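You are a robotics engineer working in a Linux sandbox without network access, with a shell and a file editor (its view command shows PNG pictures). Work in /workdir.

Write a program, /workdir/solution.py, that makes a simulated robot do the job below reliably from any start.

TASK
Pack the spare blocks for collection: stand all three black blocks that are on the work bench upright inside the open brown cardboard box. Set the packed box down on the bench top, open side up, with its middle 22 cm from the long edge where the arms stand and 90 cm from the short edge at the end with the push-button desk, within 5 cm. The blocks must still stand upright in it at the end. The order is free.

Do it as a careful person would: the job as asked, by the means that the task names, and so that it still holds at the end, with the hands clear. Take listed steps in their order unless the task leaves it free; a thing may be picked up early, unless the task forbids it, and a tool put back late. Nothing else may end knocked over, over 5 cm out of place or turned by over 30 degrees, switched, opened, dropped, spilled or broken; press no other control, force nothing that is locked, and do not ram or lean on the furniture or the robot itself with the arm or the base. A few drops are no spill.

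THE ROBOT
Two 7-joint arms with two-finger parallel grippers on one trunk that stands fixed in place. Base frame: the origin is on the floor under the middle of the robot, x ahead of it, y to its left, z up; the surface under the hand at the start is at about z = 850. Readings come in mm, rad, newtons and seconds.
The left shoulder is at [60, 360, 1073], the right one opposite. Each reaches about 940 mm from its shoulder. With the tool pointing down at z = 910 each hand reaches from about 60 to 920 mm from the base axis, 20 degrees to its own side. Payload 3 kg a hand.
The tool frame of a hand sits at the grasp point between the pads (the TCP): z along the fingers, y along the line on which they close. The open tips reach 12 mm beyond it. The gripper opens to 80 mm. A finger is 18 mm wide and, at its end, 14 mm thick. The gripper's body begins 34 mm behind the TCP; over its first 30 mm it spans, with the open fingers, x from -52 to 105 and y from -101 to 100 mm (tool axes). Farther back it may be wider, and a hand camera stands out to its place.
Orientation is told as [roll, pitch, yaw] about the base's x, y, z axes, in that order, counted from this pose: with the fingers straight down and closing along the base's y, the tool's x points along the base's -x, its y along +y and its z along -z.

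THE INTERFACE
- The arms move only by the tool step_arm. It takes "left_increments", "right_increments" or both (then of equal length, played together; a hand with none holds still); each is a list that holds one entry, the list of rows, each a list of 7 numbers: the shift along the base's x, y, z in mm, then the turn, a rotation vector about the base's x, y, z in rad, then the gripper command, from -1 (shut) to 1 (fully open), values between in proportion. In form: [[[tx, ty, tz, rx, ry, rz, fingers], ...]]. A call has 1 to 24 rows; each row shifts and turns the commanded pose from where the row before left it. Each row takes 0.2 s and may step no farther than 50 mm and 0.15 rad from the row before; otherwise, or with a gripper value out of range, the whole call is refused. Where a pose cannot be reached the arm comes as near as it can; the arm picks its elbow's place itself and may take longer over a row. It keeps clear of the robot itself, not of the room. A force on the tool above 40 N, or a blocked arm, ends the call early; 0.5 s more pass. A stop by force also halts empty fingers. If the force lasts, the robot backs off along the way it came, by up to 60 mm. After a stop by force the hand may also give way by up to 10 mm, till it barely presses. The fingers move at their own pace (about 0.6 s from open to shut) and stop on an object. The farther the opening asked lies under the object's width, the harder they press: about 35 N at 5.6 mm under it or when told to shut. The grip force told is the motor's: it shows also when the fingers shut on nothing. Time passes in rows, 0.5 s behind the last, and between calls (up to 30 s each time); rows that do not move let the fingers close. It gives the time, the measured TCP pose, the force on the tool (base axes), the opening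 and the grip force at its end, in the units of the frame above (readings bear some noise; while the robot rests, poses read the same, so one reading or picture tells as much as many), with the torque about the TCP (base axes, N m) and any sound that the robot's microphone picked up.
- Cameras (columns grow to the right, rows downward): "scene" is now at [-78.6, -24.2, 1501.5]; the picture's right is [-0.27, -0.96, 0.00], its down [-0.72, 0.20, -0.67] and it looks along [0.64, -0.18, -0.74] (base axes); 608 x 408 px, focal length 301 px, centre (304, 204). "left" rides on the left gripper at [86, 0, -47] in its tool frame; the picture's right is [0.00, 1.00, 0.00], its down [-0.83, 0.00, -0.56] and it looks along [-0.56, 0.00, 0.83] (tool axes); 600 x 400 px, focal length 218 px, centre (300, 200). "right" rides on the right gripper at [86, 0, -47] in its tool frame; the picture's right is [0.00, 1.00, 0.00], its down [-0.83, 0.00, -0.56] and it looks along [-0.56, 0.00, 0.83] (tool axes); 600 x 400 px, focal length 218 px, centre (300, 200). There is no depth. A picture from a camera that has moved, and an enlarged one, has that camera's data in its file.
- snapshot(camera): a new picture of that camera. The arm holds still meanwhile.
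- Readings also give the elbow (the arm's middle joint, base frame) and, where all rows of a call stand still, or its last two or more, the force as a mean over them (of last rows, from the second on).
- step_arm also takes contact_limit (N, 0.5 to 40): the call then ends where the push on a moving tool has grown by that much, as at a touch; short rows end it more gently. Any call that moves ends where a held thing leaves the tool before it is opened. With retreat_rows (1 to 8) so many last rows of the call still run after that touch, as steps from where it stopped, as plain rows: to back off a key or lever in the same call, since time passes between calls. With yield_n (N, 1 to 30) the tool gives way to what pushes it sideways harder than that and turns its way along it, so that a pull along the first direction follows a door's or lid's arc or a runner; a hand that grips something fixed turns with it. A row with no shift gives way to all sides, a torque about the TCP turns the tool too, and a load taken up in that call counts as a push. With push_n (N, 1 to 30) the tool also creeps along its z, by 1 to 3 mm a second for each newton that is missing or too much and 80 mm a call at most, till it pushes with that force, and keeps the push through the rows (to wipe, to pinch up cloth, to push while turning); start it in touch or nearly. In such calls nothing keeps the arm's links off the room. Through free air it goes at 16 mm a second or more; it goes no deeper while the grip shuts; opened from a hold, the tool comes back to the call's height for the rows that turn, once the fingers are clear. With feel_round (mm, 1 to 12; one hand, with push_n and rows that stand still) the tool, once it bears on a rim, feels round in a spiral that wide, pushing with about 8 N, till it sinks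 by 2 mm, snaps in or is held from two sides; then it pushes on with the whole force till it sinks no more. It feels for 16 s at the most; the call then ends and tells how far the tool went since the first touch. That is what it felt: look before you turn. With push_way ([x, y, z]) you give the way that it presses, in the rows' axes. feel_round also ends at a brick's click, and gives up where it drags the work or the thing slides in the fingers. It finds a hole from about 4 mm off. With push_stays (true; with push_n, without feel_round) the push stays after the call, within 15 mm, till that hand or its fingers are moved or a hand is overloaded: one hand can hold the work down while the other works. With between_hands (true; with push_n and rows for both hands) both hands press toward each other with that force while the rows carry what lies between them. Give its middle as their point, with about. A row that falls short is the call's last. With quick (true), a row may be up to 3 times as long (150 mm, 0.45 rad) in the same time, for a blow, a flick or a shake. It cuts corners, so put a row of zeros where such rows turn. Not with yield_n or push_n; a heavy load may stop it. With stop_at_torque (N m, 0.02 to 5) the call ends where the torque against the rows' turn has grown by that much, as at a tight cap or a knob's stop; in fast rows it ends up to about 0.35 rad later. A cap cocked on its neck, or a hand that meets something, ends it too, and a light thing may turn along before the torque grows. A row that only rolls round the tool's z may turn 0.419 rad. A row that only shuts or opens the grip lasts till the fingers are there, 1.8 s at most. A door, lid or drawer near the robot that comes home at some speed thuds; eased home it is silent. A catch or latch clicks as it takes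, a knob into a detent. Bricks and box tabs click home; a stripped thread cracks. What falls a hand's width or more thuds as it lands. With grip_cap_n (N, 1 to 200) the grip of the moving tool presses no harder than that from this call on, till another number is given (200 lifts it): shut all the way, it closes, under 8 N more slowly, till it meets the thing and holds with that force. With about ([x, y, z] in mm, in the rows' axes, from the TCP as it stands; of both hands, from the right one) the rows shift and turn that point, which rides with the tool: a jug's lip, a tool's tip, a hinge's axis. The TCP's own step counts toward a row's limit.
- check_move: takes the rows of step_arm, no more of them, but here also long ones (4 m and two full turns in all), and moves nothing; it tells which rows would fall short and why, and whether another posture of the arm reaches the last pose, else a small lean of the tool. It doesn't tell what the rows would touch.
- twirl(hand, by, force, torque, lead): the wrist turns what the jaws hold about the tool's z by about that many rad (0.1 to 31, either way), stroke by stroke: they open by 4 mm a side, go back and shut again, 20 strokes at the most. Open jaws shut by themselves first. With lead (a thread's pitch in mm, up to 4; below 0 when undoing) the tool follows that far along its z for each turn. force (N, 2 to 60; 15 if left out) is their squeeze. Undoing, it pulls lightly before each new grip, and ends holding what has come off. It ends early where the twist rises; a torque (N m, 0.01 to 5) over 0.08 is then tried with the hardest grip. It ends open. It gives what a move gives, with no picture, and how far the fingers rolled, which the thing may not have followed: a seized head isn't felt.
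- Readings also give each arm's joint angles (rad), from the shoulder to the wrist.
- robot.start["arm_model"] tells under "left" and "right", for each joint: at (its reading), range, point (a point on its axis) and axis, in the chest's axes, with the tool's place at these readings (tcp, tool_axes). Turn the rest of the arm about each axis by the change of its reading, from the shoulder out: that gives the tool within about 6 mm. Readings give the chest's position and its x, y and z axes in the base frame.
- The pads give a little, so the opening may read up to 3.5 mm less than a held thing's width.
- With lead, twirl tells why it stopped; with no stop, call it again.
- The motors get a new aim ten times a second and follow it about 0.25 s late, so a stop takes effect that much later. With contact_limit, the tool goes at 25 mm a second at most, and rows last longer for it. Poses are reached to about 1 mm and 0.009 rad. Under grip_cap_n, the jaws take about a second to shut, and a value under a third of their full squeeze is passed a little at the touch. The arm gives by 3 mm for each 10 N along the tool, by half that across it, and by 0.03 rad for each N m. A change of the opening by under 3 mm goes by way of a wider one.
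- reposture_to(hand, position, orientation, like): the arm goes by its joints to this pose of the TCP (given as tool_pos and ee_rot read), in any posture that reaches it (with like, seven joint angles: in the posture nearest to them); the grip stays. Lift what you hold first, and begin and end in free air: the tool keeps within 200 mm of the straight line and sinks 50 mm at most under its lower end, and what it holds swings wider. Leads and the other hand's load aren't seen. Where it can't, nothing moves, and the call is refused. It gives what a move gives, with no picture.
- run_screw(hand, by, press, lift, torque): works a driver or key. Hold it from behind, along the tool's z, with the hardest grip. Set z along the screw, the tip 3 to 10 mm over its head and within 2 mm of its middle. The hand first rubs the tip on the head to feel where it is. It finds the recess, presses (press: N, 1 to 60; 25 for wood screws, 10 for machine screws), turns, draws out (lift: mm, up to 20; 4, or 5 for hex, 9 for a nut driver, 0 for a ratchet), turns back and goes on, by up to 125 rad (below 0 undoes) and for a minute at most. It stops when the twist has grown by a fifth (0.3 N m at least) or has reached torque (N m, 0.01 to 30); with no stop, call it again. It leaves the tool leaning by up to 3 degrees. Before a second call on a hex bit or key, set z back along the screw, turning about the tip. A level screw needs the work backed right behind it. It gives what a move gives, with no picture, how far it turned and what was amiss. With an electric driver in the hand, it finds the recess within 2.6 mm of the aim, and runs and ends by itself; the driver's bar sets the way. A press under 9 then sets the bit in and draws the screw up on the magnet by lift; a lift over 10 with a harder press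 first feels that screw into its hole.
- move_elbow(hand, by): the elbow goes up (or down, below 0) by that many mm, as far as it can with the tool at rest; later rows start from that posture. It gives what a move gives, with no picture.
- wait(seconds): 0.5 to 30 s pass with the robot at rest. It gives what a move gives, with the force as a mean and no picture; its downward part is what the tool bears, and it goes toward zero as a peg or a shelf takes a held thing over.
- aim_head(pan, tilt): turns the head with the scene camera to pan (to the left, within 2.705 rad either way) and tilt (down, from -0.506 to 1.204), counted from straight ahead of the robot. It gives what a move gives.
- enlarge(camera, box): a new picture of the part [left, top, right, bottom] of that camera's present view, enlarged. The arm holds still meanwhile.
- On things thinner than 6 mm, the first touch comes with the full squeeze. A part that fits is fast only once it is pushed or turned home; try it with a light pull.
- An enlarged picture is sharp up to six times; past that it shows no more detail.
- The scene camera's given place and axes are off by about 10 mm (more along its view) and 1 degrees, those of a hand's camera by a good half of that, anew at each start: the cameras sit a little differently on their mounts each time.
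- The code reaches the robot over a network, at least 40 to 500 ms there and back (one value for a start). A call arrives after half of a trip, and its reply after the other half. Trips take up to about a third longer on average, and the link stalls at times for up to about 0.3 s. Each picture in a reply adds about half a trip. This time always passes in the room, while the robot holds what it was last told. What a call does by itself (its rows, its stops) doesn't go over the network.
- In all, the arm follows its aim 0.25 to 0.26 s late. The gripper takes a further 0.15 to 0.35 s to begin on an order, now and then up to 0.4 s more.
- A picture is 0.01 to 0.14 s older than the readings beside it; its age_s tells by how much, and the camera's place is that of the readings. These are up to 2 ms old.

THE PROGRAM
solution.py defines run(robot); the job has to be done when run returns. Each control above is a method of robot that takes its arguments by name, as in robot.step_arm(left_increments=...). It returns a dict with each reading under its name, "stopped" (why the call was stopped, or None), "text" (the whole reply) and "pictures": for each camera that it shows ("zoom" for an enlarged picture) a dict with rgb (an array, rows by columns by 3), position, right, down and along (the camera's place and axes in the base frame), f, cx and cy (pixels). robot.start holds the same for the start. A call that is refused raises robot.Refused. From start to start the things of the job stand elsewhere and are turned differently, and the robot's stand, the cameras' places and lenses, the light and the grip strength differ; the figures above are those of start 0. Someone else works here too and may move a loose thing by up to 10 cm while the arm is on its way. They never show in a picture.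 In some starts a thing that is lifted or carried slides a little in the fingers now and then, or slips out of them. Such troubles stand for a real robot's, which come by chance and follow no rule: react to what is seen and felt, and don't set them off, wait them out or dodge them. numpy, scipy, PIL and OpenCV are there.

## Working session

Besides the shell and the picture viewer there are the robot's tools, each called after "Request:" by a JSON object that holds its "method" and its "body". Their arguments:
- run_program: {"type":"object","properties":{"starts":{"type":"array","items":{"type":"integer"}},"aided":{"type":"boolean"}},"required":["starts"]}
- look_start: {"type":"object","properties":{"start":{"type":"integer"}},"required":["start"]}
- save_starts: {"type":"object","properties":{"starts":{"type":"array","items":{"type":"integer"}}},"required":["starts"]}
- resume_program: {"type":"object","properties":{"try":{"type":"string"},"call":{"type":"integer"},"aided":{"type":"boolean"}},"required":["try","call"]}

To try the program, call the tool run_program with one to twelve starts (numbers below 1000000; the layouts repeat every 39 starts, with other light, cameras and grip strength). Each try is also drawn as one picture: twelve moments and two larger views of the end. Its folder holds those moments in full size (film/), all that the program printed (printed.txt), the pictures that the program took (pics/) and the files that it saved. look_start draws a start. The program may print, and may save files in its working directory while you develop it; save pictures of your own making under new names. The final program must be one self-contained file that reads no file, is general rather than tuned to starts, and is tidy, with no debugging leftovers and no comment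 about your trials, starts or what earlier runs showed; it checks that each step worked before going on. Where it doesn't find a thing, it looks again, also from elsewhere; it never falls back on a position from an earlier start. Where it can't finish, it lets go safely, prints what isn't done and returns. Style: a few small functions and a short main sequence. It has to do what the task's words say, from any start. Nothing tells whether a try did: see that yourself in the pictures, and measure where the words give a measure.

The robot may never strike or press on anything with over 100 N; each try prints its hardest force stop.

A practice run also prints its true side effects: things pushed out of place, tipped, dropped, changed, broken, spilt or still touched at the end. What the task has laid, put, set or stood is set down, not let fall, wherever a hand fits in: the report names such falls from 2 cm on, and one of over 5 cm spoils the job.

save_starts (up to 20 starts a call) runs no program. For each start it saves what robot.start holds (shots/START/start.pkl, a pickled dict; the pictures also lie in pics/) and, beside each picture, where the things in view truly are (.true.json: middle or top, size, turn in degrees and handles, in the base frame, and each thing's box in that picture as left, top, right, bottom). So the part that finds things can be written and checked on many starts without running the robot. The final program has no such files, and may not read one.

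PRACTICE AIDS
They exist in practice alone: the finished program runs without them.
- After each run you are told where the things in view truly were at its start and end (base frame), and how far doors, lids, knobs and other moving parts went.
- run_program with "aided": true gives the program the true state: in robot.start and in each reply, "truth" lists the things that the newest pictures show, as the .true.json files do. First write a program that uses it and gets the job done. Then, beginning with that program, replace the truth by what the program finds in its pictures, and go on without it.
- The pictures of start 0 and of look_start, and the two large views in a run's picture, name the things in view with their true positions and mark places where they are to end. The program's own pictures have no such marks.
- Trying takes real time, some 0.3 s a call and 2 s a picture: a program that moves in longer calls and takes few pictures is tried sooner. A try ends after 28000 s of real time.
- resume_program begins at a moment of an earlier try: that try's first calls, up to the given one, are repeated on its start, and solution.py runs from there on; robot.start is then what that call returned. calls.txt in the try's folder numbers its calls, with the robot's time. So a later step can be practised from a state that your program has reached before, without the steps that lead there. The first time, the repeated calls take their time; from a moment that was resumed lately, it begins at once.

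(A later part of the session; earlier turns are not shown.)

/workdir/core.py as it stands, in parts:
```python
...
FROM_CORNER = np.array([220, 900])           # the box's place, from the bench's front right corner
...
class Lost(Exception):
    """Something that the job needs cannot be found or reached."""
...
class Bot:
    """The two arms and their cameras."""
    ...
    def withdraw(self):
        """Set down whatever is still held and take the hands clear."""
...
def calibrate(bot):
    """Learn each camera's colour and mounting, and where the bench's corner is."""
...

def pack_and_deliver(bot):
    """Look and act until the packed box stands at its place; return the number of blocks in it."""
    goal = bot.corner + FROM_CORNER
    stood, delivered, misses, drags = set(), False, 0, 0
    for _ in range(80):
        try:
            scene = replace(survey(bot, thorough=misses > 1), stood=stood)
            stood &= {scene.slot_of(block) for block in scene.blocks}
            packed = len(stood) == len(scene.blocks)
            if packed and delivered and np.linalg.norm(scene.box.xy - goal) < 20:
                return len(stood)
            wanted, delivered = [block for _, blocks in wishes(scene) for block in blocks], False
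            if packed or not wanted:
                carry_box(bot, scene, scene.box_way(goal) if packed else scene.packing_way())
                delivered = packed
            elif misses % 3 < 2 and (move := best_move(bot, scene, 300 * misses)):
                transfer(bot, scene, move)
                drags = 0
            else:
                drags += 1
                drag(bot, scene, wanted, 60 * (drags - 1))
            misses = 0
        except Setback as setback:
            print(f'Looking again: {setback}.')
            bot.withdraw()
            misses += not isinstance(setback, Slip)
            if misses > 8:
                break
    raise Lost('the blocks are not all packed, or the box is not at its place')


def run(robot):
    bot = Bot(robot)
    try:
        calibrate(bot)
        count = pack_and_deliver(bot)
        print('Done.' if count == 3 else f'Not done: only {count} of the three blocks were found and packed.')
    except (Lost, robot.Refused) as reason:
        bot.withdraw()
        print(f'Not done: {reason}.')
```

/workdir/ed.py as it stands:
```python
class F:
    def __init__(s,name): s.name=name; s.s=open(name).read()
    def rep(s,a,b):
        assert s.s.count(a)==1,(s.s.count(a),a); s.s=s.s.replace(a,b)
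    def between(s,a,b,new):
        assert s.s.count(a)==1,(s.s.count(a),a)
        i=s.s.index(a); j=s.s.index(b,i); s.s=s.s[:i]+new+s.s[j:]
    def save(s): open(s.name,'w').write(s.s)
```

View /workdir/runs/035_start62/film.png

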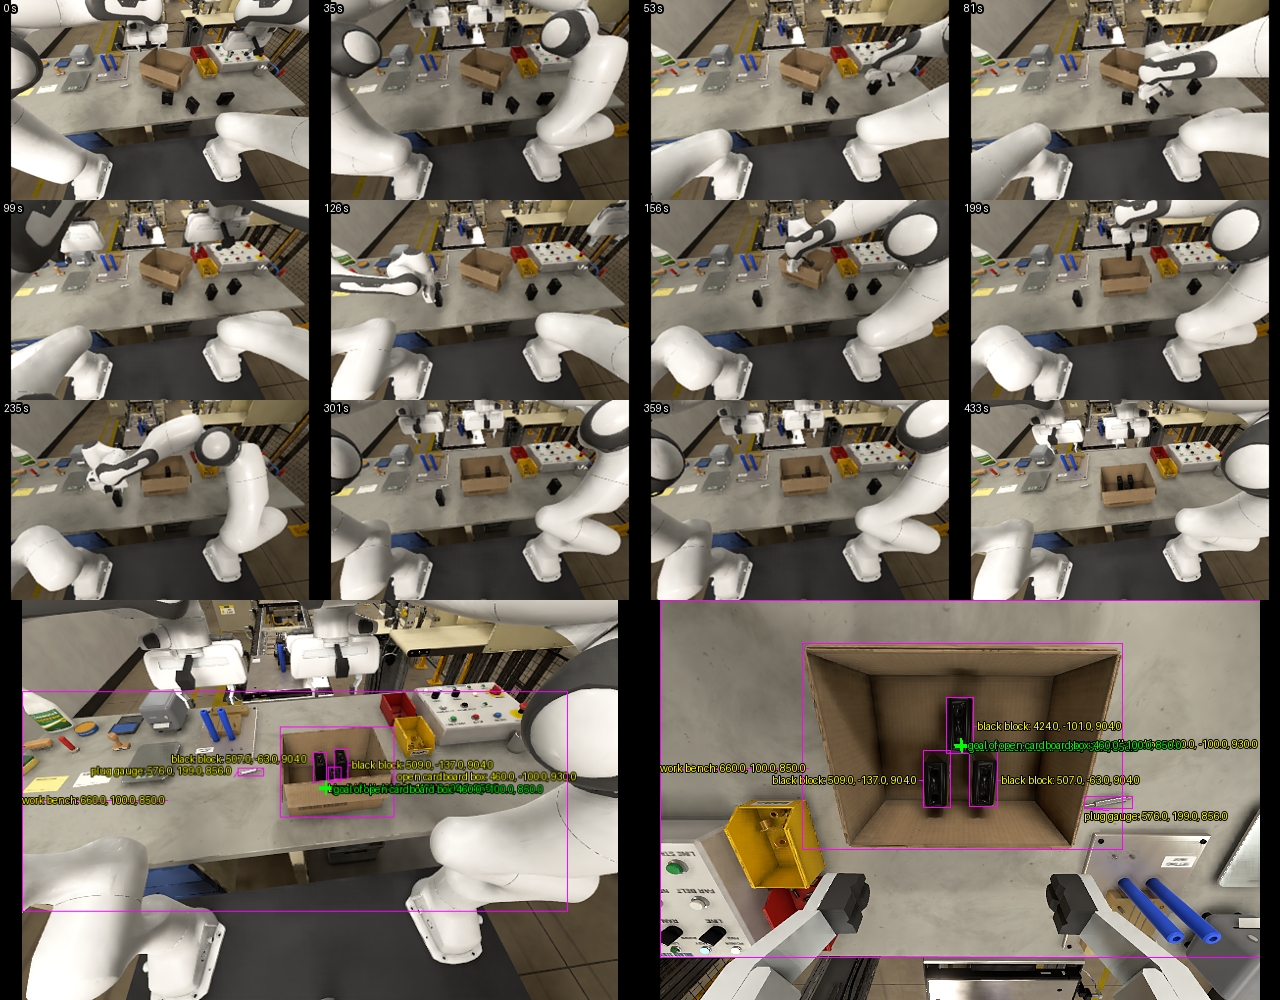

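```bash
cd /workdir; cat > /tmp/e2.py <<'E'
import sys; sys.path.append('/workdir')
from ed import F
f=F('/workdir/core.py')
f.rep('''def pack_and_deliver(bot):
    """Look and act until the packed box stands at its place; return the number of blocks in it."""
    goal = bot.corner + FROM_CORNER
    stood, delivered, misses, drags = set(), False, 0, 0
''','''def pack_and_deliver(bot, stood):
    """Look and act until the box is seen at its place with every block in it; stood collects the filled slots."""
    goal = bot.corner + FROM_CORNER
    delivered, misses, drags = False, 0, 0
''')
f.rep('''                return len(stood)
''','''                return
''')
f.rep('''    raise Lost('the blocks are not all packed, or the box is not at its place')
''','''    raise Lost('too many attempts failed')
''')
i=f.s.index('def run(robot):')
f.s=f.s[:i]+'''def run(robot):
    bot, stood = Bot(robot), set()
    try:
        calibrate(bot)
        pack_and_deliver(bot, stood)
        print('Done.' if len(stood) == 3 else f'Not done: only {len(stood)} of the three blocks were found.')
    except (Lost, robot.Refused) as reason:
        bot.withdraw()
        print(f'Not done: {3 - len(stood)} blocks are left to pack and the box is not delivered ({reason}).')
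'''
f.save()
E
python /tmp/e2.py; tail -45 core.py; grep -n '#' core.py; cp core.py solution.py; python -c "import solution"; grep -nE 'open\(|pickle|truth|start [0-9]' solution.py
```

```text
        if moves:
            return min(moves)
    return None


def pack_and_deliver(bot, stood):
    """Look and act until the box is seen at its place with every block in it; stood collects the filled slots."""
    goal = bot.corner + FROM_CORNER
    delivered, misses, drags = False, 0, 0
    for _ in range(80):
        try:
            scene = replace(survey(bot, thorough=misses > 1), stood=stood)
            stood &= {scene.slot_of(block) for block in scene.blocks}
            packed = len(stood) == len(scene.blocks)
            if packed and delivered and np.linalg.norm(scene.box.xy - goal) < 20:
                return
            wanted, delivered = [block for _, blocks in wishes(scene) for block in blocks], False
            if packed or not wanted:
                carry_box(bot, scene, scene.box_way(goal) if packed else scene.packing_way())
                delivered = packed
            elif misses % 3 < 2 and (move := best_move(bot, scene, 300 * misses)):
                transfer(bot, scene, move)
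                drags = 0
            else:
                drags += 1
                drag(bot, scene, wanted, 60 * (drags - 1))
            misses = 0
        except Setback as setback:
            print(f'Looking again: {setback}.')
            bot.withdraw()
            misses += not isinstance(setback, Slip)
            if misses > 8:
                break
    raise Lost('too many attempts failed')


def run(robot):
    bot, stood = Bot(robot), set()
    try:
        calibrate(bot)
        pack_and_deliver(bot, stood)
        print('Done.' if len(stood) == 3 else f'Not done: only {len(stood)} of the three blocks were found.')
    except (Lost, robot.Refused) as reason:
        bot.withdraw()
        print(f'Not done: {3 - len(stood)} blocks are left to pack and the box is not delivered ({reason}).')
20:FROM_CORNER = np.array([220, 900])           # the box's place, from the bench's front right corner
21:PACKING_X = 560                              # both hands reach into the box this far ahead
22:SLOTS = ((0, 44), (36, -44), (-36, -44))     # places in the box that leave room for the hand
23:OPEN, TRAVEL = 80, 1080                      # full opening, safe TCP height
39:# ---------------------------------------------------------------- shapes
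59:# Which of a block's axes lie along x, y and z. A lying block's top end points along its x.
67:INNER, OUTER = np.array([150, 110]), np.array([158, 118])    # half sizes of the box at its rim
126:# ---------------------------------------------------------------- hand poses
176:# ---------------------------------------------------------------- pictures
221:        # A block's lettering and its bluish glints do not speak against it.
314:# A layer is a view together with the mask in which a thing is sought.
440:# ---------------------------------------------------------------- the robot
620:# ---------------------------------------------------------------- planning
627:    stood: set = None                        # the slots in which the robot has set a block down
727:# A way to move a block is its grip, the grip as it is at the target, and the target.
891:# ---------------------------------------------------------------- actions
1013:# ---------------------------------------------------------------- the job
```

Request:
{"method": "run_program", "body": {"starts": [26,27,28,29,30,31]}}

```text
start 26: the program ran to its end; ended at 377 s after 246 calls; force stops 0; side effects: none; picture: runs/036_start26/film.png
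truly, at the start (base frame, mm): black block middle [496.0, 135.0, 898.0], turned -56.0 degrees; black block middle [352.0, -111.0, 898.0], turned -103.0 degrees; black block middle [467.0, -315.0, 898.0], turned 131.0 degrees; open cardboard box middle [762.0, 3.0, 930.0], turned 89.0 degrees; pivot bush middle [652.0, -392.0, 863.0], turned -90.0 degrees; pivot bush middle [648.0, -422.0, 863.0], turned -70.0 degrees; pivot bush middle [678.0, -408.0, 863.0], turned -50.0 degrees; parts bin middle [710.0, -420.0, 885.0], turned -90.0 degrees; pivot bush middle [722.0, -385.0, 864.0], turned -131.0 degrees; pivot bush middle [677.0, -453.0, 864.0], turned -76.0 degrees; pivot bush middle [724.0, -440.0, 864.0], turned 34.0 degrees; line start button middle [725.0, -575.0, 943.0], slid to -0.0 (shut 0.0, open 4.0); far belt button middle [815.0, -575.0, 943.0], slid to -0.0 (shut 0.0, open 4.0); cap screw middle [871.0, -408.0, 859.0], turned 20.0 degrees; stop button middle [725.0, -670.0, 943.0], slid to -0.0 (shut 0.0, open 4.0); cap screw middle [867.0, -454.0, 859.0], turned 94.0 degrees
truly, at the end (base frame, mm): black block middle [556.0, -14.0, 904.0], turned 0.0 degrees; ship carton top [510.0, -49.0, 856.0], turned 90.0 degrees; black block middle [556.0, -87.0, 904.0], turned -180.0 degrees; black block middle [466.0, -50.0, 904.0], turned 0.0 degrees; open cardboard box middle [513.0, -47.0, 930.0], turned 90.0 degrees; work bench top [710.0, 150.0, 850.0], turned -90.0 degrees; plug gauge middle [626.0, 483.0, 856.0], turned -78.0 degrees
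truly, parts that move: line start button slides from 0 (shut) to 4 (open) mm: -0 at the start, -0 to -0 on the way, -0 at the end; far belt button slides from 0 (shut) to 4 (open) mm: -0 at the start, -0 to -0 on the way, -0 at the end; stop button slides from 0 (shut) to 4 (open) mm: -0 at the start, -0 to -0 on the way, -0 at the end; parts scale tare button slides from 0 (shut) to 2 (open) mm: -0 at the start, -0 to -0 on the way, -0 at the end; reset button slides from 0 (shut) to 4 (open) mm: -0 at the start, -0 to -0 on the way, -0 at the end; emergency stop button slides from 0 (shut) to 7 (open) mm: 0 at the start, 0 to 0 on the way, 0 at the end; near belt button slides from 0 (shut) to 4 (open) mm: -0 at the start, -0 to -0 on the way, -0 at the end
Looking again: the load slipped.
Done.

start 27: the program ran to its end; ended at 505 s after 294 calls; force stops 0; side effects: none; picture: runs/036_start27/film.png
truly, at the start (base frame, mm): black block middle [343.0, 265.0, 898.0], turned -126.0 degrees; black block middle [428.0, -52.0, 898.0], turned 50.0 degrees; black block middle [453.0, -178.0, 898.0], turned 101.0 degrees; open cardboard box middle [683.0, 96.0, 930.0], turned 0.0 degrees; work bench top [710.0, 200.0, 850.0], turned -90.0 degrees; pivot bush middle [652.0, -342.0, 863.0], turned -90.0 degrees; pivot bush middle [648.0, -372.0, 863.0], turned -70.0 degrees; pivot bush middle [678.0, -358.0, 863.0], turned -50.0 degrees; parts bin middle [710.0, -370.0, 885.0], turned -90.0 degrees; plug gauge middle [659.0, 435.0, 856.0], turned -78.0 degrees; pivot bush middle [677.0, -403.0, 864.0], turned -76.0 degrees; pivot bush middle [724.0, -390.0, 864.0], turned 34.0 degrees; line start button middle [725.0, -525.0, 943.0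], slid to -0.0 (shut 0.0, open 4.0); parts scale tare button middle [644.0, 635.0, 869.0], slid to -0.0 (shut 0.0, open 2.0); cap screw middle [886.0, -369.0, 859.0], turned -158.0 degrees; far belt button middle [815.0, -525.0, 943.0], slid to -0.0 (shut 0.0, open 4.0)
truly, at the end (base frame, mm): black block middle [559.0, 34.0, 904.0], turned 0.0 degrees; ship carton top [510.0, 1.0, 856.0], turned 90.0 degrees; black block middle [475.0, 5.0, 904.0], turned 0.0 degrees; black block middle [553.0, -38.0, 904.0], turned 0.0 degrees; open cardboard box middle [513.0, 3.0, 930.0], turned 90.0 degrees; work bench top [710.0, 200.0, 850.0], turned -90.0 degrees; pivot bush middle [652.0, -342.0, 863.0], turned -90.0 degrees; pivot bush middle [648.0, -372.0, 863.0], turned -70.0 degrees; pivot bush middle [678.0, -358.0, 863.0], turned -50.0 degrees; pivot bush middle [677.0, -403.0, 864.0], turned -76.0 degrees; parts bin middle [710.0, -370.0, 885.0], turned -90.0 degrees; pivot bush middle [722.0, -335.0, 864.0], turned -131.0 degrees; line start button middle [725.0, -525.0, 943.0], slid to -0.0 (shut 0.0, open 4.0); pivot bush middle [724.0, -390.0, 864.0], turned 34.0 degrees; far belt button middle [815.0, -525.0, 943.0], slid to -0.0 (shut 0.0, open 4.0)
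truly, parts that move: line start button slides from 0 (shut) to 4 (open) mm: -0 at the start, -0 to -0 on the way, -0 at the end; parts scale tare button slides from 0 (shut) to 2 (open) mm: -0 at the start, -0 to -0 on the way, -0 at the end; far belt button slides from 0 (shut) to 4 (open) mm: -0 at the start, -0 to -0 on the way, -0 at the end; stop button slides from 0 (shut) to 4 (open) mm: -0 at the start, -0 to -0 on the way, -0 at the end; reset button slides from 0 (shut) to 4 (open) mm: -0 at the start, -0 to -0 on the way, -0 at the end; emergency stop button slides from 0 (shut) to 7 (open) mm: 0 at the start, 0 to 0 on the way, 0 at the end; near belt button slides from 0 (shut) to 4 (open) mm: -0 at the start, -0 to -0 on the way, -0 at the end; line direction switch turns from -40 (shut) to 40 (open) degrees: -40 at the start, -40 to -40 on the way, -40 at the end
Looking again: the load slipped.
Looking again: the load slipped.
Done.

start 28: the program ran to its end; ended at 864 s after 472 calls; force stops 0; side effects: none; picture: runs/036_start28/film.png
truly, at the start (base frame, mm): black block middle [412.0, -53.0, 898.0], turned 94.0 degrees; black block middle [378.0, -180.0, 898.0], turned 117.0 degrees; black block middle [547.0, -257.0, 898.0], turned 83.0 degrees; open cardboard box middle [772.0, -50.0, 930.0], turned -1.0 degrees; work bench top [760.0, 150.0, 850.0], turned -90.0 degrees; plug gauge middle [676.0, 307.0, 856.0], turned -78.0 degrees; pivot bush middle [702.0, -392.0, 863.0], turned -90.0 degrees; pivot bush middle [698.0, -422.0, 863.0], turned -70.0 degrees; pivot bush middle [728.0, -408.0, 863.0], turned -50.0 degrees; pivot bush middle [727.0, -453.0, 864.0], turned -76.0 degrees; parts bin middle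 [760.0, -420.0, 885.0], turned -90.0 degrees; pivot bush middle [772.0, -385.0, 864.0], turned -131.0 degrees; pivot bush middle [774.0, -440.0, 864.0], turned 34.0 degrees; line start button middle [775.0, -575.0, 943.0], slid to -0.0 (shut 0.0, open 4.0); stop button middle [775.0, -670.0, 943.0], slid to -0.0 (shut 0.0, open 4.0)
truly, at the end (base frame, mm): black block middle [604.0, -9.0, 904.0], turned 0.0 degrees; ship carton top [560.0, -44.0, 856.0], turned -90.0 degrees; black block middle [602.0, -76.0, 904.0], turned -1.0 degrees; black block middle [522.0, -45.0, 904.0], turned 0.0 degrees; open cardboard box middle [557.0, -46.0, 930.0], turned -90.0 degrees; work bench top [760.0, 150.0, 850.0], turned -90.0 degrees; plug gauge middle [676.0, 307.0, 856.0], turned -78.0 degrees
truly, parts that move: line start button slides from 0 (shut) to 4 (open) mm: -0 at the start, -0 to -0 on the way, -0 at the end; stop button slides from 0 (shut) to 4 (open) mm: -0 at the start, -0 to -0 on the way, -0 at the end; parts scale tare button slides from 0 (shut) to 2 (open) mm: -0 at the start, -0 to -0 on the way, -0 at the end; reset button slides from 0 (shut) to 4 (open) mm: -0 at the start, -0 to -0 on the way, -0 at the end; emergency stop button slides from 0 (shut) to 7 (open) mm: 0 at the start, 0 to 0 on the way, 0 at the end; far belt button slides from 0 (shut) to 4 (open) mm: -0 at the start, -0 to -0 on the way, -0 at the end; top bench drawer slides from 0 (shut) to 420 (open) mm: 0 at the start, 0 to 0 on the way, 0 at the end; middle bench drawer slides from 0 (shut) to 420 (open) mm: 0 at the start, 0 to 0 on the way, 0 at the end
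Looking again: the load slipped.
Looking again: the block has slid in the fingers.
Looking again: the load slipped.
Looking again: the block has slid in the fingers.
Looking again: the load slipped.
Done.

start 29: the program ran to its end; ended at 437 s after 248 calls; force stops 0; side effects: none; picture: runs/036_start29/film.png
truly, at the start (base frame, mm): black block middle [513.0, 240.0, 898.0], turned 112.0 degrees; black block middle [435.0, 62.0, 898.0], turned 78.0 degrees; black block middle [348.0, -111.0, 898.0], turned 165.0 degrees; open cardboard box middle [672.0, -131.0, 930.0], turned -111.0 degrees; work bench top [710.0, 150.0, 850.0], turned -90.0 degrees; pivot bush middle [652.0, -392.0, 863.0], turned -90.0 degrees; plug gauge middle [569.0, 385.0, 856.0], turned -78.0 degrees; pivot bush middle [648.0, -422.0, 863.0], turned -70.0 degrees; pivot bush middle [678.0, -408.0, 863.0], turned -50.0 degrees; pivot bush middle [677.0, -453.0, 864.0], turned -76.0 degrees; parts bin middle [710.0, -420.0, 885.0], turned -90.0 degrees; pivot bush middle [724.0, -440.0, 864.0], turned 34.0 degrees; line start button middle [725.0, -575.0, 943.0], slid to -0.0 (shut 0.0, open 4.0)
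truly, at the end (base frame, mm): black block middle [472.0, -48.0, 904.0], turned -1.0 degrees; black block middle [562.0, -14.0, 904.0], turned 178.0 degrees; black block middle [557.0, -87.0, 904.0], turned 180.0 degrees; open cardboard box middle [511.0, -52.0, 930.0], turned -91.0 degrees; work bench top [710.0, 150.0, 850.0], turned -90.0 degrees; plug gauge middle [569.0, 385.0, 856.0], turned -78.0 degrees
truly, parts that move: line start button slides from 0 (shut) to 4 (open) mm: -0 at the start, -0 to -0 on the way, -0 at the end; parts scale tare button slides from 0 (shut) to 2 (open) mm: -0 at the start, -0 to -0 on the way, -0 at the end; stop button slides from 0 (shut) to 4 (open) mm: -0 at the start, -0 to -0 on the way, -0 at the end; reset button slides from 0 (shut) to 4 (open) mm: -0 at the start, -0 to -0 on the way, -0 at the end; emergency stop button slides from 0 (shut) to 7 (open) mm: 0 at the start, 0 to 0 on the way, 0 at the end; far belt button slides from 0 (shut) to 4 (open) mm: -0 at the start, -0 to -0 on the way, -0 at the end; top bench drawer slides from 0 (shut) to 420 (open) mm: 0 at the start, 0 to 0 on the way, 0 at the end
Looking again: the block has slid in the fingers.
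Done.

start 30: the program ran to its end; ended at 364 s after 224 calls; force stops 0; side effects: none; picture: runs/036_start30/film.png
truly, at the start (base frame, mm): black block middle [406.0, 332.0, 898.0], turned 19.0 degrees; ship carton top [703.0, -171.0, 856.0], turned -176.0 degrees; black block middle [436.0, -9.0, 898.0], turned 99.0 degrees; black block middle [445.0, -153.0, 898.0], turned 80.0 degrees; open cardboard box middle [701.0, -168.0, 930.0], turned -176.0 degrees; work bench top [710.0, 150.0, 850.0], turned -90.0 degrees; pivot bush middle [652.0, -392.0, 863.0], turned -90.0 degrees; pivot bush middle [648.0, -422.0, 863.0], turned -70.0 degrees; pivot bush middle [678.0, -408.0, 863.0], turned -50.0 degrees; parts bin middle [710.0, -420.0, 885.0], turned -90.0 degrees; pivot bush middle [722.0, -384.0, 864.0], turned -131.0 degrees; pivot bush middle [677.0, -453.0, 864.0], turned -76.0 degrees; plug gauge middle [626.0, 418.0, 856.0], turned -78.0 degrees; pivot bush middle [724.0, -439.0, 864.0], turned 34.0 degrees; line start button middle [725.0, -575.0, 943.0], slid to -0.0 (shut 0.0, open 4.0); far belt button middle [815.0, -575.0, 943.0], slid to -0.0 (shut 0.0, open 4.0)
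truly, at the end (base frame, mm): black block middle [470.0, -50.0, 904.0], turned 180.0 degrees; ship carton top [511.0, -48.0, 856.0], turned -89.0 degrees; black block middle [555.0, -11.0, 904.0], turned 180.0 degrees; black block middle [553.0, -84.0, 904.0], turned -180.0 degrees; open cardboard box middle [508.0, -50.0, 930.0], turned -89.0 degrees; work bench top [710.0, 150.0, 850.0], turned -90.0 degrees; plug gauge middle [626.0, 418.0, 856.0], turned -78.0 degrees
truly, parts that move: line start button slides from 0 (shut) to 4 (open) mm: -0 at the start, -0 to -0 on the way, -0 at the end; far belt button slides from 0 (shut) to 4 (open) mm: -0 at the start, -0 to -0 on the way, -0 at the end; parts scale tare button slides from 0 (shut) to 2 (open) mm: -0 at the start, -0 to -0 on the way, -0 at the end; stop button slides from 0 (shut) to 4 (open) mm: -0 at the start, -0 to -0 on the way, -0 at the end; reset button slides from 0 (shut) to 4 (open) mm: -0 at the start, -0 to -0 on the way, -0 at the end; emergency stop button slides from 0 (shut) to 7 (open) mm: 0 at the start, 0 to 0 on the way, 0 at the end; line direction switch turns from -40 (shut) to 40 (open) degrees: -40 at the start, -40 to -40 on the way, -40 at the end; top bench drawer slides from 0 (shut) to 420 (open) mm: 0 at the start, 0 to 0 on the way, 0 at the end
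Done.

start 31: the program ran to its end; ended at 506 s after 282 calls; force stops 0; side effects: none; picture: runs/036_start31/film.png
truly, at the start (base frame, mm): black block middle [722.0, 90.0, 898.0], turned 77.0 degrees; ship carton top [719.0, -127.0, 856.0], turned 179.0 degrees; black block middle [501.0, -144.0, 898.0], turned 92.0 degrees; black block middle [564.0, -454.0, 898.0], turned 7.0 degrees; open cardboard box middle [717.0, -124.0, 930.0], turned 179.0 degrees; work bench top [760.0, 200.0, 850.0], turned -90.0 degrees; plug gauge middle [676.0, 283.0, 856.0], turned -78.0 degrees; pivot bush middle [702.0, -342.0, 863.0], turned -90.0 degrees; pivot bush middle [698.0, -372.0, 863.0], turned -70.0 degrees; pivot bush middle [728.0, -358.0, 863.0], turned -50.0 degrees; pivot bush middle [727.0, -403.0, 864.0], turned -76.0 degrees; parts bin middle [760.0, -370.0, 885.0], turned -90.0 degrees; pivot bush middle [772.0, -334.0, 864.0], turned -131.0 degrees; pivot bush middle [774.0, -389.0, 864.0], turned 34.0 degrees; stop button middle [775.0, -620.0, 943.0], slid to -0.0 (shut 0.0, open 4.0)
truly, at the end (base frame, mm): black block middle [607.0, 42.0, 904.0], turned -180.0 degrees; ship carton top [560.0, 4.0, 856.0], turned 90.0 degrees; black block middle [608.0, -32.0, 904.0], turned -179.0 degrees; black block middle [514.0, 6.0, 904.0], turned -180.0 degrees; open cardboard box middle [563.0, 6.0, 930.0], turned 90.0 degrees; pivot bush middle [702.0, -342.0, 863.0], turned -90.0 degrees; pivot bush middle [698.0, -372.0, 863.0], turned -70.0 degrees; pivot bush middle [728.0, -358.0, 863.0], turned -50.0 degrees; pivot bush middle [727.0, -403.0, 864.0], turned -76.0 degrees; parts bin middle [760.0, -370.0, 885.0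], turned -90.0 degrees; pivot bush middle [772.0, -334.0, 864.0], turned -131.0 degrees; line start button middle [775.0, -525.0, 943.0], slid to -0.0 (shut 0.0, open 4.0); pivot bush middle [774.0, -389.0, 864.0], turned 34.0 degrees
truly, parts that move: stop button slides from 0 (shut) to 4 (open) mm: -0 at the start, -0 to -0 on the way, -0 at the end; parts scale tare button slides from 0 (shut) to 2 (open) mm: -0 at the start, -0 to -0 on the way, -0 at the end; line start button slides from 0 (shut) to 4 (open) mm: -0 at the start, -0 to -0 on the way, -0 at the end; reset button slides from 0 (shut) to 4 (open) mm: -0 at the start, -0 to -0 on the way, -0 at the end; emergency stop button slides from 0 (shut) to 7 (open) mm: 0 at the start, 0 to 0 on the way, 0 at the end; far belt button slides from 0 (shut) to 4 (open) mm: -0 at the start, -0 to -0 on the way, -0 at the end; near belt button slides from 0 (shut) to 4 (open) mm: -0 at the start, -0 to -0 on the way, -0 at the end; air valve lever turns from 0 (shut) to 90 (open) degrees: 0 at the start, 0 to 0 on the way, 0 at the end
Looking again: the load slipped.
Done.
```

View /workdir/runs/036_start28/film.png

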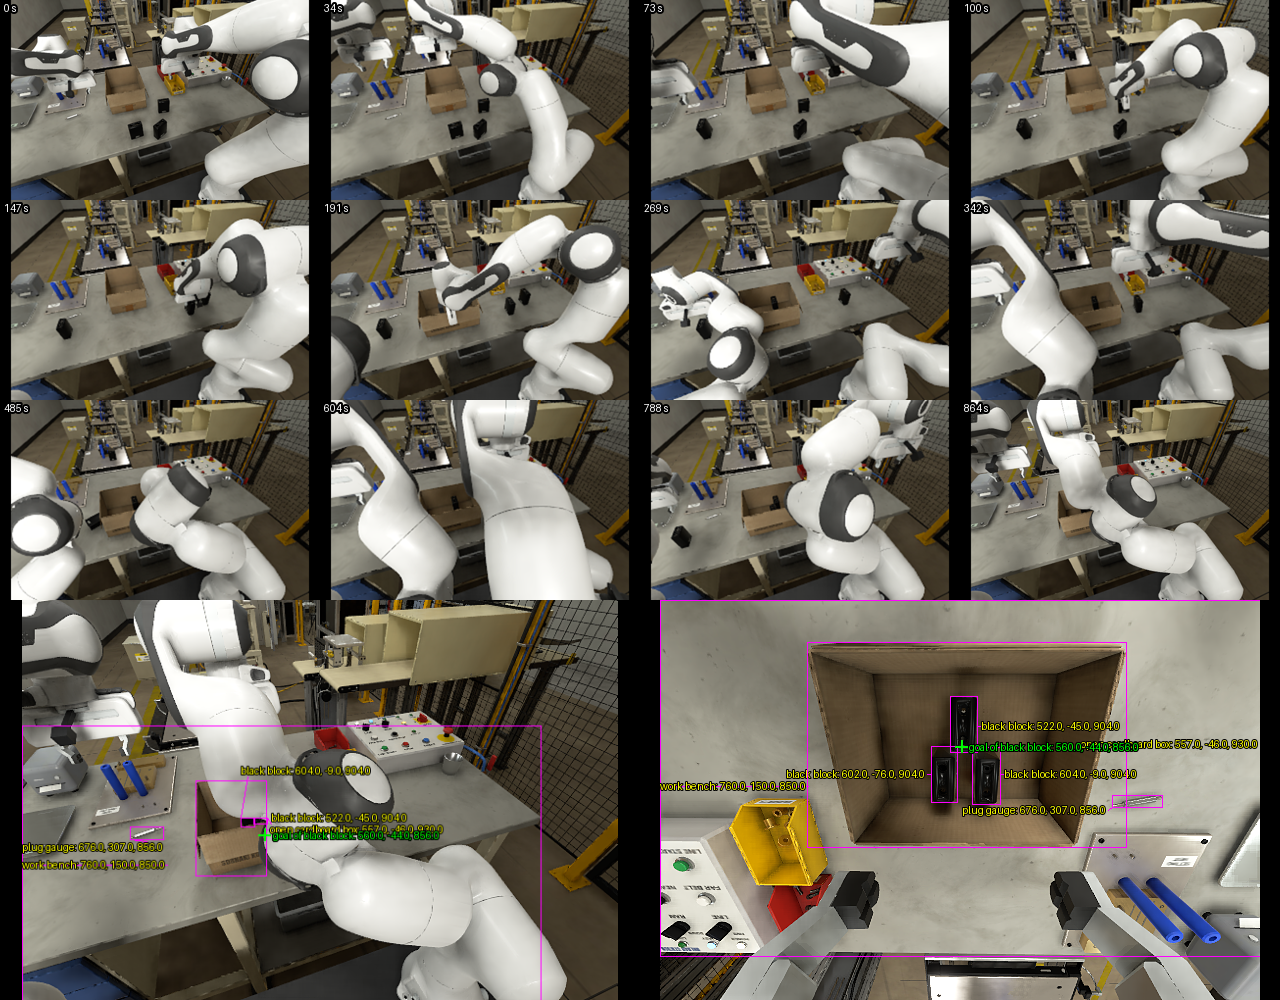

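Request:
{"method": "run_program", "body": {"starts": [32,33,34,35,36,37,38]}}

```text
start 32: the program ran to its end; ended at 328 s after 183 calls; force stops 0; side effects: none; picture: runs/037_start32/film.png
truly, at the start (base frame, mm): black block middle [492.0, 310.0, 898.0], turned 152.0 degrees; black block middle [474.0, -37.0, 898.0], turned -28.0 degrees; black block middle [499.0, -150.0, 898.0], turned 83.0 degrees; open cardboard box middle [801.0, -43.0, 930.0], turned 180.0 degrees; work bench top [760.0, 100.0, 850.0], turned -90.0 degrees; plug gauge middle [676.0, 431.0, 856.0], turned -78.0 degrees; pivot bush middle [702.0, -442.0, 863.0], turned -90.0 degrees
truly, at the end (base frame, mm): black block middle [492.0, 310.0, 898.0], turned 152.0 degrees; black block middle [517.0, 441.0, 898.0], turned -2.0 degrees; black block middle [519.0, -468.0, 898.0], turned -2.0 degrees; open cardboard box middle [801.0, -43.0, 930.0], turned 180.0 degrees; work bench top [760.0, 100.0, 850.0], turned -90.0 degrees; plug gauge middle [676.0, 431.0, 856.0], turned -78.0 degrees
truly, parts that move: parts scale tare button slides from 0 (shut) to 2 (open) mm: -0 at the start, -0 to -0 on the way, -0 at the end; line start button slides from 0 (shut) to 4 (open) mm: -0 at the start, -0 to -0 on the way, -0 at the end; stop button slides from 0 (shut) to 4 (open) mm: -0 at the start, -0 to -0 on the way, -0 at the end; near belt button slides from 0 (shut) to 4 (open) mm: -0 at the start, -0 to -0 on the way, -0 at the end; reset button slides from 0 (shut) to 4 (open) mm: -0 at the start, -0 to -0 on the way, -0 at the end; top bench drawer slides from 0 (shut) to 420 (open) mm: 0 at the start, 0 to 0 on the way, 0 at the end
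Looking again: an arm did not arrive.
Looking again: an arm did not arrive.
Looking again: an arm did not arrive.
Looking again: an arm did not arrive.
Looking again: an arm did not arrive.
Looking again: an arm did not arrive.
Looking again: an arm did not arrive.
Looking again: an arm did not arrive.
Looking again: an arm did not arrive.
Not done: 3 blocks are left to pack and the box is not delivered (too many attempts failed).

start 33: the program ran to its end; ended at 351 s after 224 calls; force stops 0; side effects: none; picture: runs/037_start33/film.png
truly, at the start (base frame, mm): black block middle [386.0, 215.0, 898.0], turned -110.0 degrees; black block middle [391.0, -22.0, 898.0], turned -118.0 degrees; black block middle [467.0, -231.0, 898.0], turned -163.0 degrees; open cardboard box middle [764.0, -6.0, 930.0], turned 36.0 degrees; work bench top [760.0, 200.0, 850.0], turned -90.0 degrees; plug gauge middle [676.0, 300.0, 856.0], turned -78.0 degrees; pivot bush middle [702.0, -342.0, 863.0], turned -90.0 degrees; pivot bush middle [698.0, -372.0, 863.0], turned -70.0 degrees; pivot bush middle [728.0, -358.0, 863.0], turned -50.0 degrees; pivot bush middle [727.0, -403.0, 864.0], turned -76.0 degrees; pivot bush middle [772.0, -335.0, 864.0], turned -131.0 degrees; parts bin middle [760.0, -370.0, 885.0], turned -90.0 degrees; pivot bush middle [774.0, -390.0, 864.0], turned 34.0 degrees; line start button middle [775.0, -525.0, 943.0], slid to -0.0 (shut 0.0, open 4.0); parts scale tare button middle [694.0, 635.0, 869.0], slid to -0.0 (shut 0.0, open 2.0)
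truly, at the end (base frame, mm): black block middle [605.0, 37.0, 904.0], turned 0.0 degrees; ship carton top [561.0, 1.0, 856.0], turned 90.0 degrees; black block middle [604.0, -33.0, 904.0], turned -180.0 degrees; black block middle [524.0, 0.0, 904.0], turned 0.0 degrees; open cardboard box middle [564.0, 3.0, 930.0], turned 90.0 degrees; pivot bush middle [702.0, -342.0, 863.0], turned -90.0 degrees; pivot bush middle [698.0, -372.0, 863.0], turned -70.0 degrees; pivot bush middle [728.0, -358.0, 863.0], turned -50.0 degrees; pivot bush middle [727.0, -403.0, 864.0], turned -76.0 degrees; parts bin middle [760.0, -370.0, 885.0], turned -90.0 degrees; pivot bush middle [772.0, -335.0, 864.0], turned -131.0 degrees; line start button middle [775.0, -525.0, 943.0], slid to -0.0 (shut 0.0, open 4.0); pivot bush middle [774.0, -390.0, 864.0], turned 34.0 degrees; far belt button middle [865.0, -525.0, 943.0], slid to -0.0 (shut 0.0, open 4.0)
truly, parts that move: line start button slides from 0 (shut) to 4 (open) mm: -0 at the start, -0 to -0 on the way, -0 at the end; parts scale tare button slides from 0 (shut) to 2 (open) mm: -0 at the start, -0 to -0 on the way, -0 at the end; stop button slides from 0 (shut) to 4 (open) mm: -0 at the start, -0 to -0 on the way, -0 at the end; reset button slides from 0 (shut) to 4 (open) mm: -0 at the start, -0 to -0 on the way, -0 at the end; emergency stop button slides from 0 (shut) to 7 (open) mm: 0 at the start, 0 to 0 on the way, 0 at the end; ram switch turns from -40 (shut) to 40 (open) degrees: -40 at the start, -40 to -40 on the way, -40 at the end; far belt button slides from 0 (shut) to 4 (open) mm: -0 at the start, -0 to -0 on the way, -0 at the end; near belt button slides from 0 (shut) to 4 (open) mm: -0 at the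 start, -0 to -0 on the way, -0 at the end
Done.

start 34: the program ran to its end; ended at 384 s after 225 calls; force stops 0; side effects: none; picture: runs/037_start34/film.png
truly, at the start (base frame, mm): black block middle [634.0, 105.0, 898.0], turned -105.0 degrees; black block middle [433.0, -71.0, 898.0], turned 7.0 degrees; black block middle [510.0, -195.0, 898.0], turned 68.0 degrees; open cardboard box middle [732.0, -145.0, 930.0], turned 0.0 degrees; pivot bush middle [652.0, -392.0, 863.0], turned -90.0 degrees; pivot bush middle [648.0, -422.0, 863.0], turned -70.0 degrees; plug gauge middle [626.0, 293.0, 856.0], turned -78.0 degrees; pivot bush middle [678.0, -408.0, 863.0], turned -50.0 degrees; pivot bush middle [677.0, -453.0, 864.0], turned -76.0 degrees; parts bin middle [710.0, -420.0, 885.0], turned -90.0 degrees; pivot bush middle [722.0, -385.0, 864.0], turned -131.0 degrees; pivot bush middle [724.0, -440.0, 864.0], turned 34.0 degrees; line start button middle [725.0, -575.0, 943.0], slid to -0.0 (shut 0.0, open 4.0)
truly, at the end (base frame, mm): black block middle [553.0, -14.0, 904.0], turned 0.0 degrees; ship carton top [509.0, -49.0, 856.0], turned 90.0 degrees; black block middle [469.0, -52.0, 904.0], turned -179.0 degrees; black block middle [554.0, -86.0, 904.0], turned -179.0 degrees; open cardboard box middle [512.0, -47.0, 930.0], turned 90.0 degrees; work bench top [710.0, 150.0, 850.0], turned -90.0 degrees; plug gauge middle [626.0, 293.0, 856.0], turned -78.0 degrees
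truly, parts that move: line start button slides from 0 (shut) to 4 (open) mm: -0 at the start, -0 to -0 on the way, -0 at the end; parts scale tare button slides from 0 (shut) to 2 (open) mm: -0 at the start, -0 to -0 on the way, -0 at the end; stop button slides from 0 (shut) to 4 (open) mm: -0 at the start, -0 to -0 on the way, -0 at the end; reset button slides from 0 (shut) to 4 (open) mm: -0 at the start, -0 to -0 on the way, -0 at the end; emergency stop button slides from 0 (shut) to 7 (open) mm: 0 at the start, 0 to 0 on the way, 0 at the end; far belt button slides from 0 (shut) to 4 (open) mm: -0 at the start, -0 to -0 on the way, -0 at the end; line direction switch turns from -40 (shut) to 40 (open) degrees: -40 at the start, -40 to -40 on the way, -40 at the end
Done.

start 35: the program ran to its end; ended at 446 s after 224 calls; force stops 0; side effects: none; picture: runs/037_start35/film.png
truly, at the start (base frame, mm): black block middle [453.0, 2.0, 898.0], turned -78.0 degrees; ship carton top [675.0, -33.0, 856.0], turned -84.0 degrees; black block middle [367.0, -227.0, 898.0], turned 140.0 degrees; black block middle [377.0, -460.0, 898.0], turned 164.0 degrees; open cardboard box middle [672.0, -35.0, 930.0], turned -84.0 degrees; work bench top [710.0, 100.0, 850.0], turned -90.0 degrees; plug gauge middle [626.0, 247.0, 856.0], turned -78.0 degrees; pivot bush middle [652.0, -442.0, 863.0], turned -90.0 degrees; pivot bush middle [648.0, -472.0, 863.0], turned -70.0 degrees; pivot bush middle [678.0, -458.0, 863.0], turned -50.0 degrees; pivot bush middle [677.0, -503.0, 864.0], turned -76.0 degrees; parts bin middle [710.0, -470.0, 885.0], turned -90.0 degrees; pivot bush middle [722.0, -434.0, 864.0], turned -131.0 degrees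; pivot bush middle [724.0, -489.0, 864.0], turned 34.0 degrees; line start button middle [725.0, -625.0, 943.0], slid to -0.0 (shut 0.0, open 4.0)
truly, at the end (base frame, mm): black block middle [473.0, -97.0, 904.0], turned 180.0 degrees; black block middle [559.0, -131.0, 904.0], turned 179.0 degrees; black block middle [554.0, -63.0, 904.0], turned 179.0 degrees; open cardboard box middle [510.0, -99.0, 930.0], turned -90.0 degrees; work bench top [710.0, 100.0, 850.0], turned -90.0 degrees; plug gauge middle [626.0, 247.0, 856.0], turned -78.0 degrees
truly, parts that move: line start button slides from 0 (shut) to 4 (open) mm: -0 at the start, -0 to -0 on the way, -0 at the end; parts scale tare button slides from 0 (shut) to 2 (open) mm: -0 at the start, -0 to -0 on the way, -0 at the end; far belt button slides from 0 (shut) to 4 (open) mm: -0 at the start, -0 to -0 on the way, -0 at the end; stop button slides from 0 (shut) to 4 (open) mm: -0 at the start, -0 to -0 on the way, -0 at the end; reset button slides from 0 (shut) to 4 (open) mm: -0 at the start, -0 to -0 on the way, -0 at the end; emergency stop button slides from 0 (shut) to 7 (open) mm: 0 at the start, 0 to 0 on the way, 0 at the end; line direction switch turns from -40 (shut) to 40 (open) degrees: -40 at the start, -40 to -40 on the way, -40 at the end
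Done.

start 36: the program ran to its end; ended at 547 s after 331 calls; force stops 0; side effects: none; picture: runs/037_start36/film.png
truly, at the start (base frame, mm): black block middle [342.0, 345.0, 898.0], turned 163.0 degrees; black block middle [393.0, 54.0, 898.0], turned -155.0 degrees; black block middle [451.0, -213.0, 898.0], turned 20.0 degrees; open cardboard box middle [748.0, 65.0, 930.0], turned -69.0 degrees; work bench top [710.0, 250.0, 850.0], turned -90.0 degrees; plug gauge middle [538.0, 485.0, 856.0], turned -78.0 degrees; pivot bush middle [652.0, -292.0, 863.0], turned -90.0 degrees; pivot bush middle [648.0, -322.0, 863.0], turned -70.0 degrees; pivot bush middle [678.0, -308.0, 863.0], turned -50.0 degrees; parts bin middle [710.0, -320.0, 885.0], turned -90.0 degrees; pivot bush middle [677.0, -353.0, 864.0], turned -76.0 degrees; pivot bush middle [724.0, -340.0, 864.0], turned 34.0 degrees; parts scale tare button middle [644.0, 685.0, 869.0], slid to -0.0 (shut 0.0, open 2.0)
truly, at the end (base frame, mm): black block middle [472.0, 52.0, 904.0], turned 2.0 degrees; ship carton top [517.0, 53.0, 856.0], turned -88.0 degrees; black block middle [560.0, 90.0, 904.0], turned -178.0 degrees; black block middle [563.0, 19.0, 904.0], turned 1.0 degrees; open cardboard box middle [514.0, 51.0, 930.0], turned -88.0 degrees; pivot bush middle [652.0, -292.0, 863.0], turned -90.0 degrees; pivot bush middle [648.0, -322.0, 863.0], turned -70.0 degrees; pivot bush middle [678.0, -308.0, 863.0], turned -50.0 degrees; pivot bush middle [677.0, -353.0, 864.0], turned -76.0 degrees; parts bin middle [710.0, -320.0, 885.0], turned -90.0 degrees; pivot bush middle [722.0, -285.0, 864.0], turned -131.0 degrees; line start button middle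 [725.0, -475.0, 943.0], slid to -0.0 (shut 0.0, open 4.0); pivot bush middle [724.0, -340.0, 864.0], turned 34.0 degrees; far belt button middle [815.0, -475.0, 943.0], slid to -0.0 (shut 0.0, open 4.0)
truly, parts that move: parts scale tare button slides from 0 (shut) to 2 (open) mm: -0 at the start, -0 to -0 on the way, -0 at the end; line start button slides from 0 (shut) to 4 (open) mm: -0 at the start, -0 to -0 on the way, -0 at the end; stop button slides from 0 (shut) to 4 (open) mm: -0 at the start, -0 to -0 on the way, -0 at the end; reset button slides from 0 (shut) to 4 (open) mm: -0 at the start, -0 to -0 on the way, -0 at the end; emergency stop button slides from 0 (shut) to 7 (open) mm: 0 at the start, 0 to 0 on the way, 0 at the end; near belt button slides from 0 (shut) to 4 (open) mm: -0 at the start, -0 to -0 on the way, -0 at the end; air valve lever turns from 0 (shut) to 90 (open) degrees: 0 at the start, 0 to 0 on the way, 0 at the end; far belt button slides from 0 (shut) to 4 (open) mm: -0 at the start, -0 to -0 on the way, -0 at the end
Looking again: the load slipped.
Looking again: the block has been moved.
Done.

start 37: the program ran to its end; ended at 467 s after 226 calls; force stops 0; side effects: none; picture: runs/037_start37/film.png
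truly, at the start (base frame, mm): black block middle [464.0, 5.0, 898.0], turned 0.0 degrees; ship carton top [764.0, -66.0, 856.0], turned 3.0 degrees; black block middle [474.0, -105.0, 898.0], turned 20.0 degrees; black block middle [430.0, -231.0, 898.0], turned 93.0 degrees; open cardboard box middle [766.0, -69.0, 930.0], turned 3.0 degrees; work bench top [710.0, 200.0, 850.0], turned -90.0 degrees; pivot bush middle [652.0, -342.0, 863.0], turned -90.0 degrees; pivot bush middle [648.0, -372.0, 863.0], turned -70.0 degrees; pivot bush middle [678.0, -358.0, 863.0], turned -50.0 degrees; line start button middle [725.0, -525.0, 943.0], slid to -0.0 (shut 0.0, open 4.0); pivot bush middle [677.0, -403.0, 864.0], turned -76.0 degrees; parts bin middle [710.0, -370.0, 885.0], turned -90.0 degrees; pivot bush middle [722.0, -335.0, 864.0], turned -131.0 degrees; pivot bush middle [724.0, -390.0, 864.0], turned 34.0 degrees; far belt button middle [815.0, -525.0, 943.0], slid to -0.0 (shut 0.0, open 4.0); stop button middle [725.0, -620.0, 943.0], slid to -0.0 (shut 0.0, open 4.0)
truly, at the end (base frame, mm): black block middle [554.0, 41.0, 904.0], turned 0.0 degrees; ship carton top [509.0, 2.0, 856.0], turned 90.0 degrees; black block middle [550.0, -31.0, 904.0], turned 0.0 degrees; black block middle [474.0, 3.0, 904.0], turned -180.0 degrees; open cardboard box middle [512.0, 5.0, 930.0], turned 90.0 degrees; pivot bush middle [652.0, -342.0, 863.0], turned -90.0 degrees; pivot bush middle [648.0, -372.0, 863.0], turned -70.0 degrees; pivot bush middle [678.0, -358.0, 863.0], turned -50.0 degrees; pivot bush middle [677.0, -403.0, 864.0], turned -76.0 degrees; parts bin middle [710.0, -370.0, 885.0], turned -90.0 degrees; pivot bush middle [722.0, -335.0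, 864.0], turned -131.0 degrees; line start button middle [725.0, -525.0, 943.0], slid to -0.0 (shut 0.0, open 4.0); pivot bush middle [724.0, -390.0, 864.0], turned 34.0 degrees
truly, parts that move: line start button slides from 0 (shut) to 4 (open) mm: -0 at the start, -0 to -0 on the way, -0 at the end; far belt button slides from 0 (shut) to 4 (open) mm: -0 at the start, -0 to -0 on the way, -0 at the end; stop button slides from 0 (shut) to 4 (open) mm: -0 at the start, -0 to -0 on the way, -0 at the end; parts scale tare button slides from 0 (shut) to 2 (open) mm: -0 at the start, -0 to -0 on the way, -0 at the end; reset button slides from 0 (shut) to 4 (open) mm: -0 at the start, -0 to -0 on the way, -0 at the end; emergency stop button slides from 0 (shut) to 7 (open) mm: 0 at the start, 0 to 0 on the way, 0 at the end
Done.

start 38: the program ran to its end; ended at 314 s after 196 calls; force stops 0; side effects: none; picture: runs/037_start38/film.png
truly, at the start (base frame, mm): black block middle [506.0, 214.0, 898.0], turned 77.0 degrees; ship carton top [692.0, -196.0, 856.0], turned -173.0 degrees; black block middle [374.0, -99.0, 898.0], turned 148.0 degrees; black block middle [319.0, -295.0, 898.0], turned -24.0 degrees; open cardboard box middle [690.0, -194.0, 930.0], turned -173.0 degrees; work bench top [710.0, 100.0, 850.0], turned -90.0 degrees; pivot bush middle [652.0, -442.0, 863.0], turned -90.0 degrees; plug gauge middle [559.0, 335.0, 856.0], turned -78.0 degrees; pivot bush middle [648.0, -472.0, 863.0], turned -70.0 degrees; pivot bush middle [678.0, -458.0, 863.0], turned -50.0 degrees; pivot bush middle [677.0, -503.0, 864.0], turned -76.0 degrees; parts bin middle [710.0, -470.0, 885.0], turned -90.0 degrees; pivot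 bush middle [722.0, -434.0, 864.0], turned -131.0 degrees; pivot bush middle [724.0, -489.0, 864.0], turned 34.0 degrees; line start button middle [725.0, -625.0, 943.0], slid to -0.0 (shut 0.0, open 4.0); parts scale tare button middle [644.0, 535.0, 869.0], slid to -0.0 (shut 0.0, open 2.0)
truly, at the end (base frame, mm): black block middle [471.0, -99.0, 904.0], turned -1.0 degrees; ship carton top [512.0, -98.0, 856.0], turned -90.0 degrees; black block middle [557.0, -63.0, 904.0], turned 179.0 degrees; black block middle [552.0, -135.0, 904.0], turned 0.0 degrees; open cardboard box middle [509.0, -100.0, 930.0], turned -90.0 degrees; work bench top [710.0, 100.0, 850.0], turned -90.0 degrees; plug gauge middle [559.0, 335.0, 856.0], turned -78.0 degrees
truly, parts that move: line start button slides from 0 (shut) to 4 (open) mm: -0 at the start, -0 to -0 on the way, -0 at the end; parts scale tare button slides from 0 (shut) to 2 (open) mm: -0 at the start, -0 to -0 on the way, -0 at the end; stop button slides from 0 (shut) to 4 (open) mm: -0 at the start, -0 to -0 on the way, -0 at the end; reset button slides from 0 (shut) to 4 (open) mm: -0 at the start, -0 to -0 on the way, -0 at the end; emergency stop button slides from 0 (shut) to 7 (open) mm: 0 at the start, 0 to 0 on the way, 0 at the end; far belt button slides from 0 (shut) to 4 (open) mm: -0 at the start, -0 to -0 on the way, -0 at the end; top bench drawer slides from 0 (shut) to 420 (open) mm: 0 at the start, 0 to 0 on the way, 0 at the end
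Done.
```

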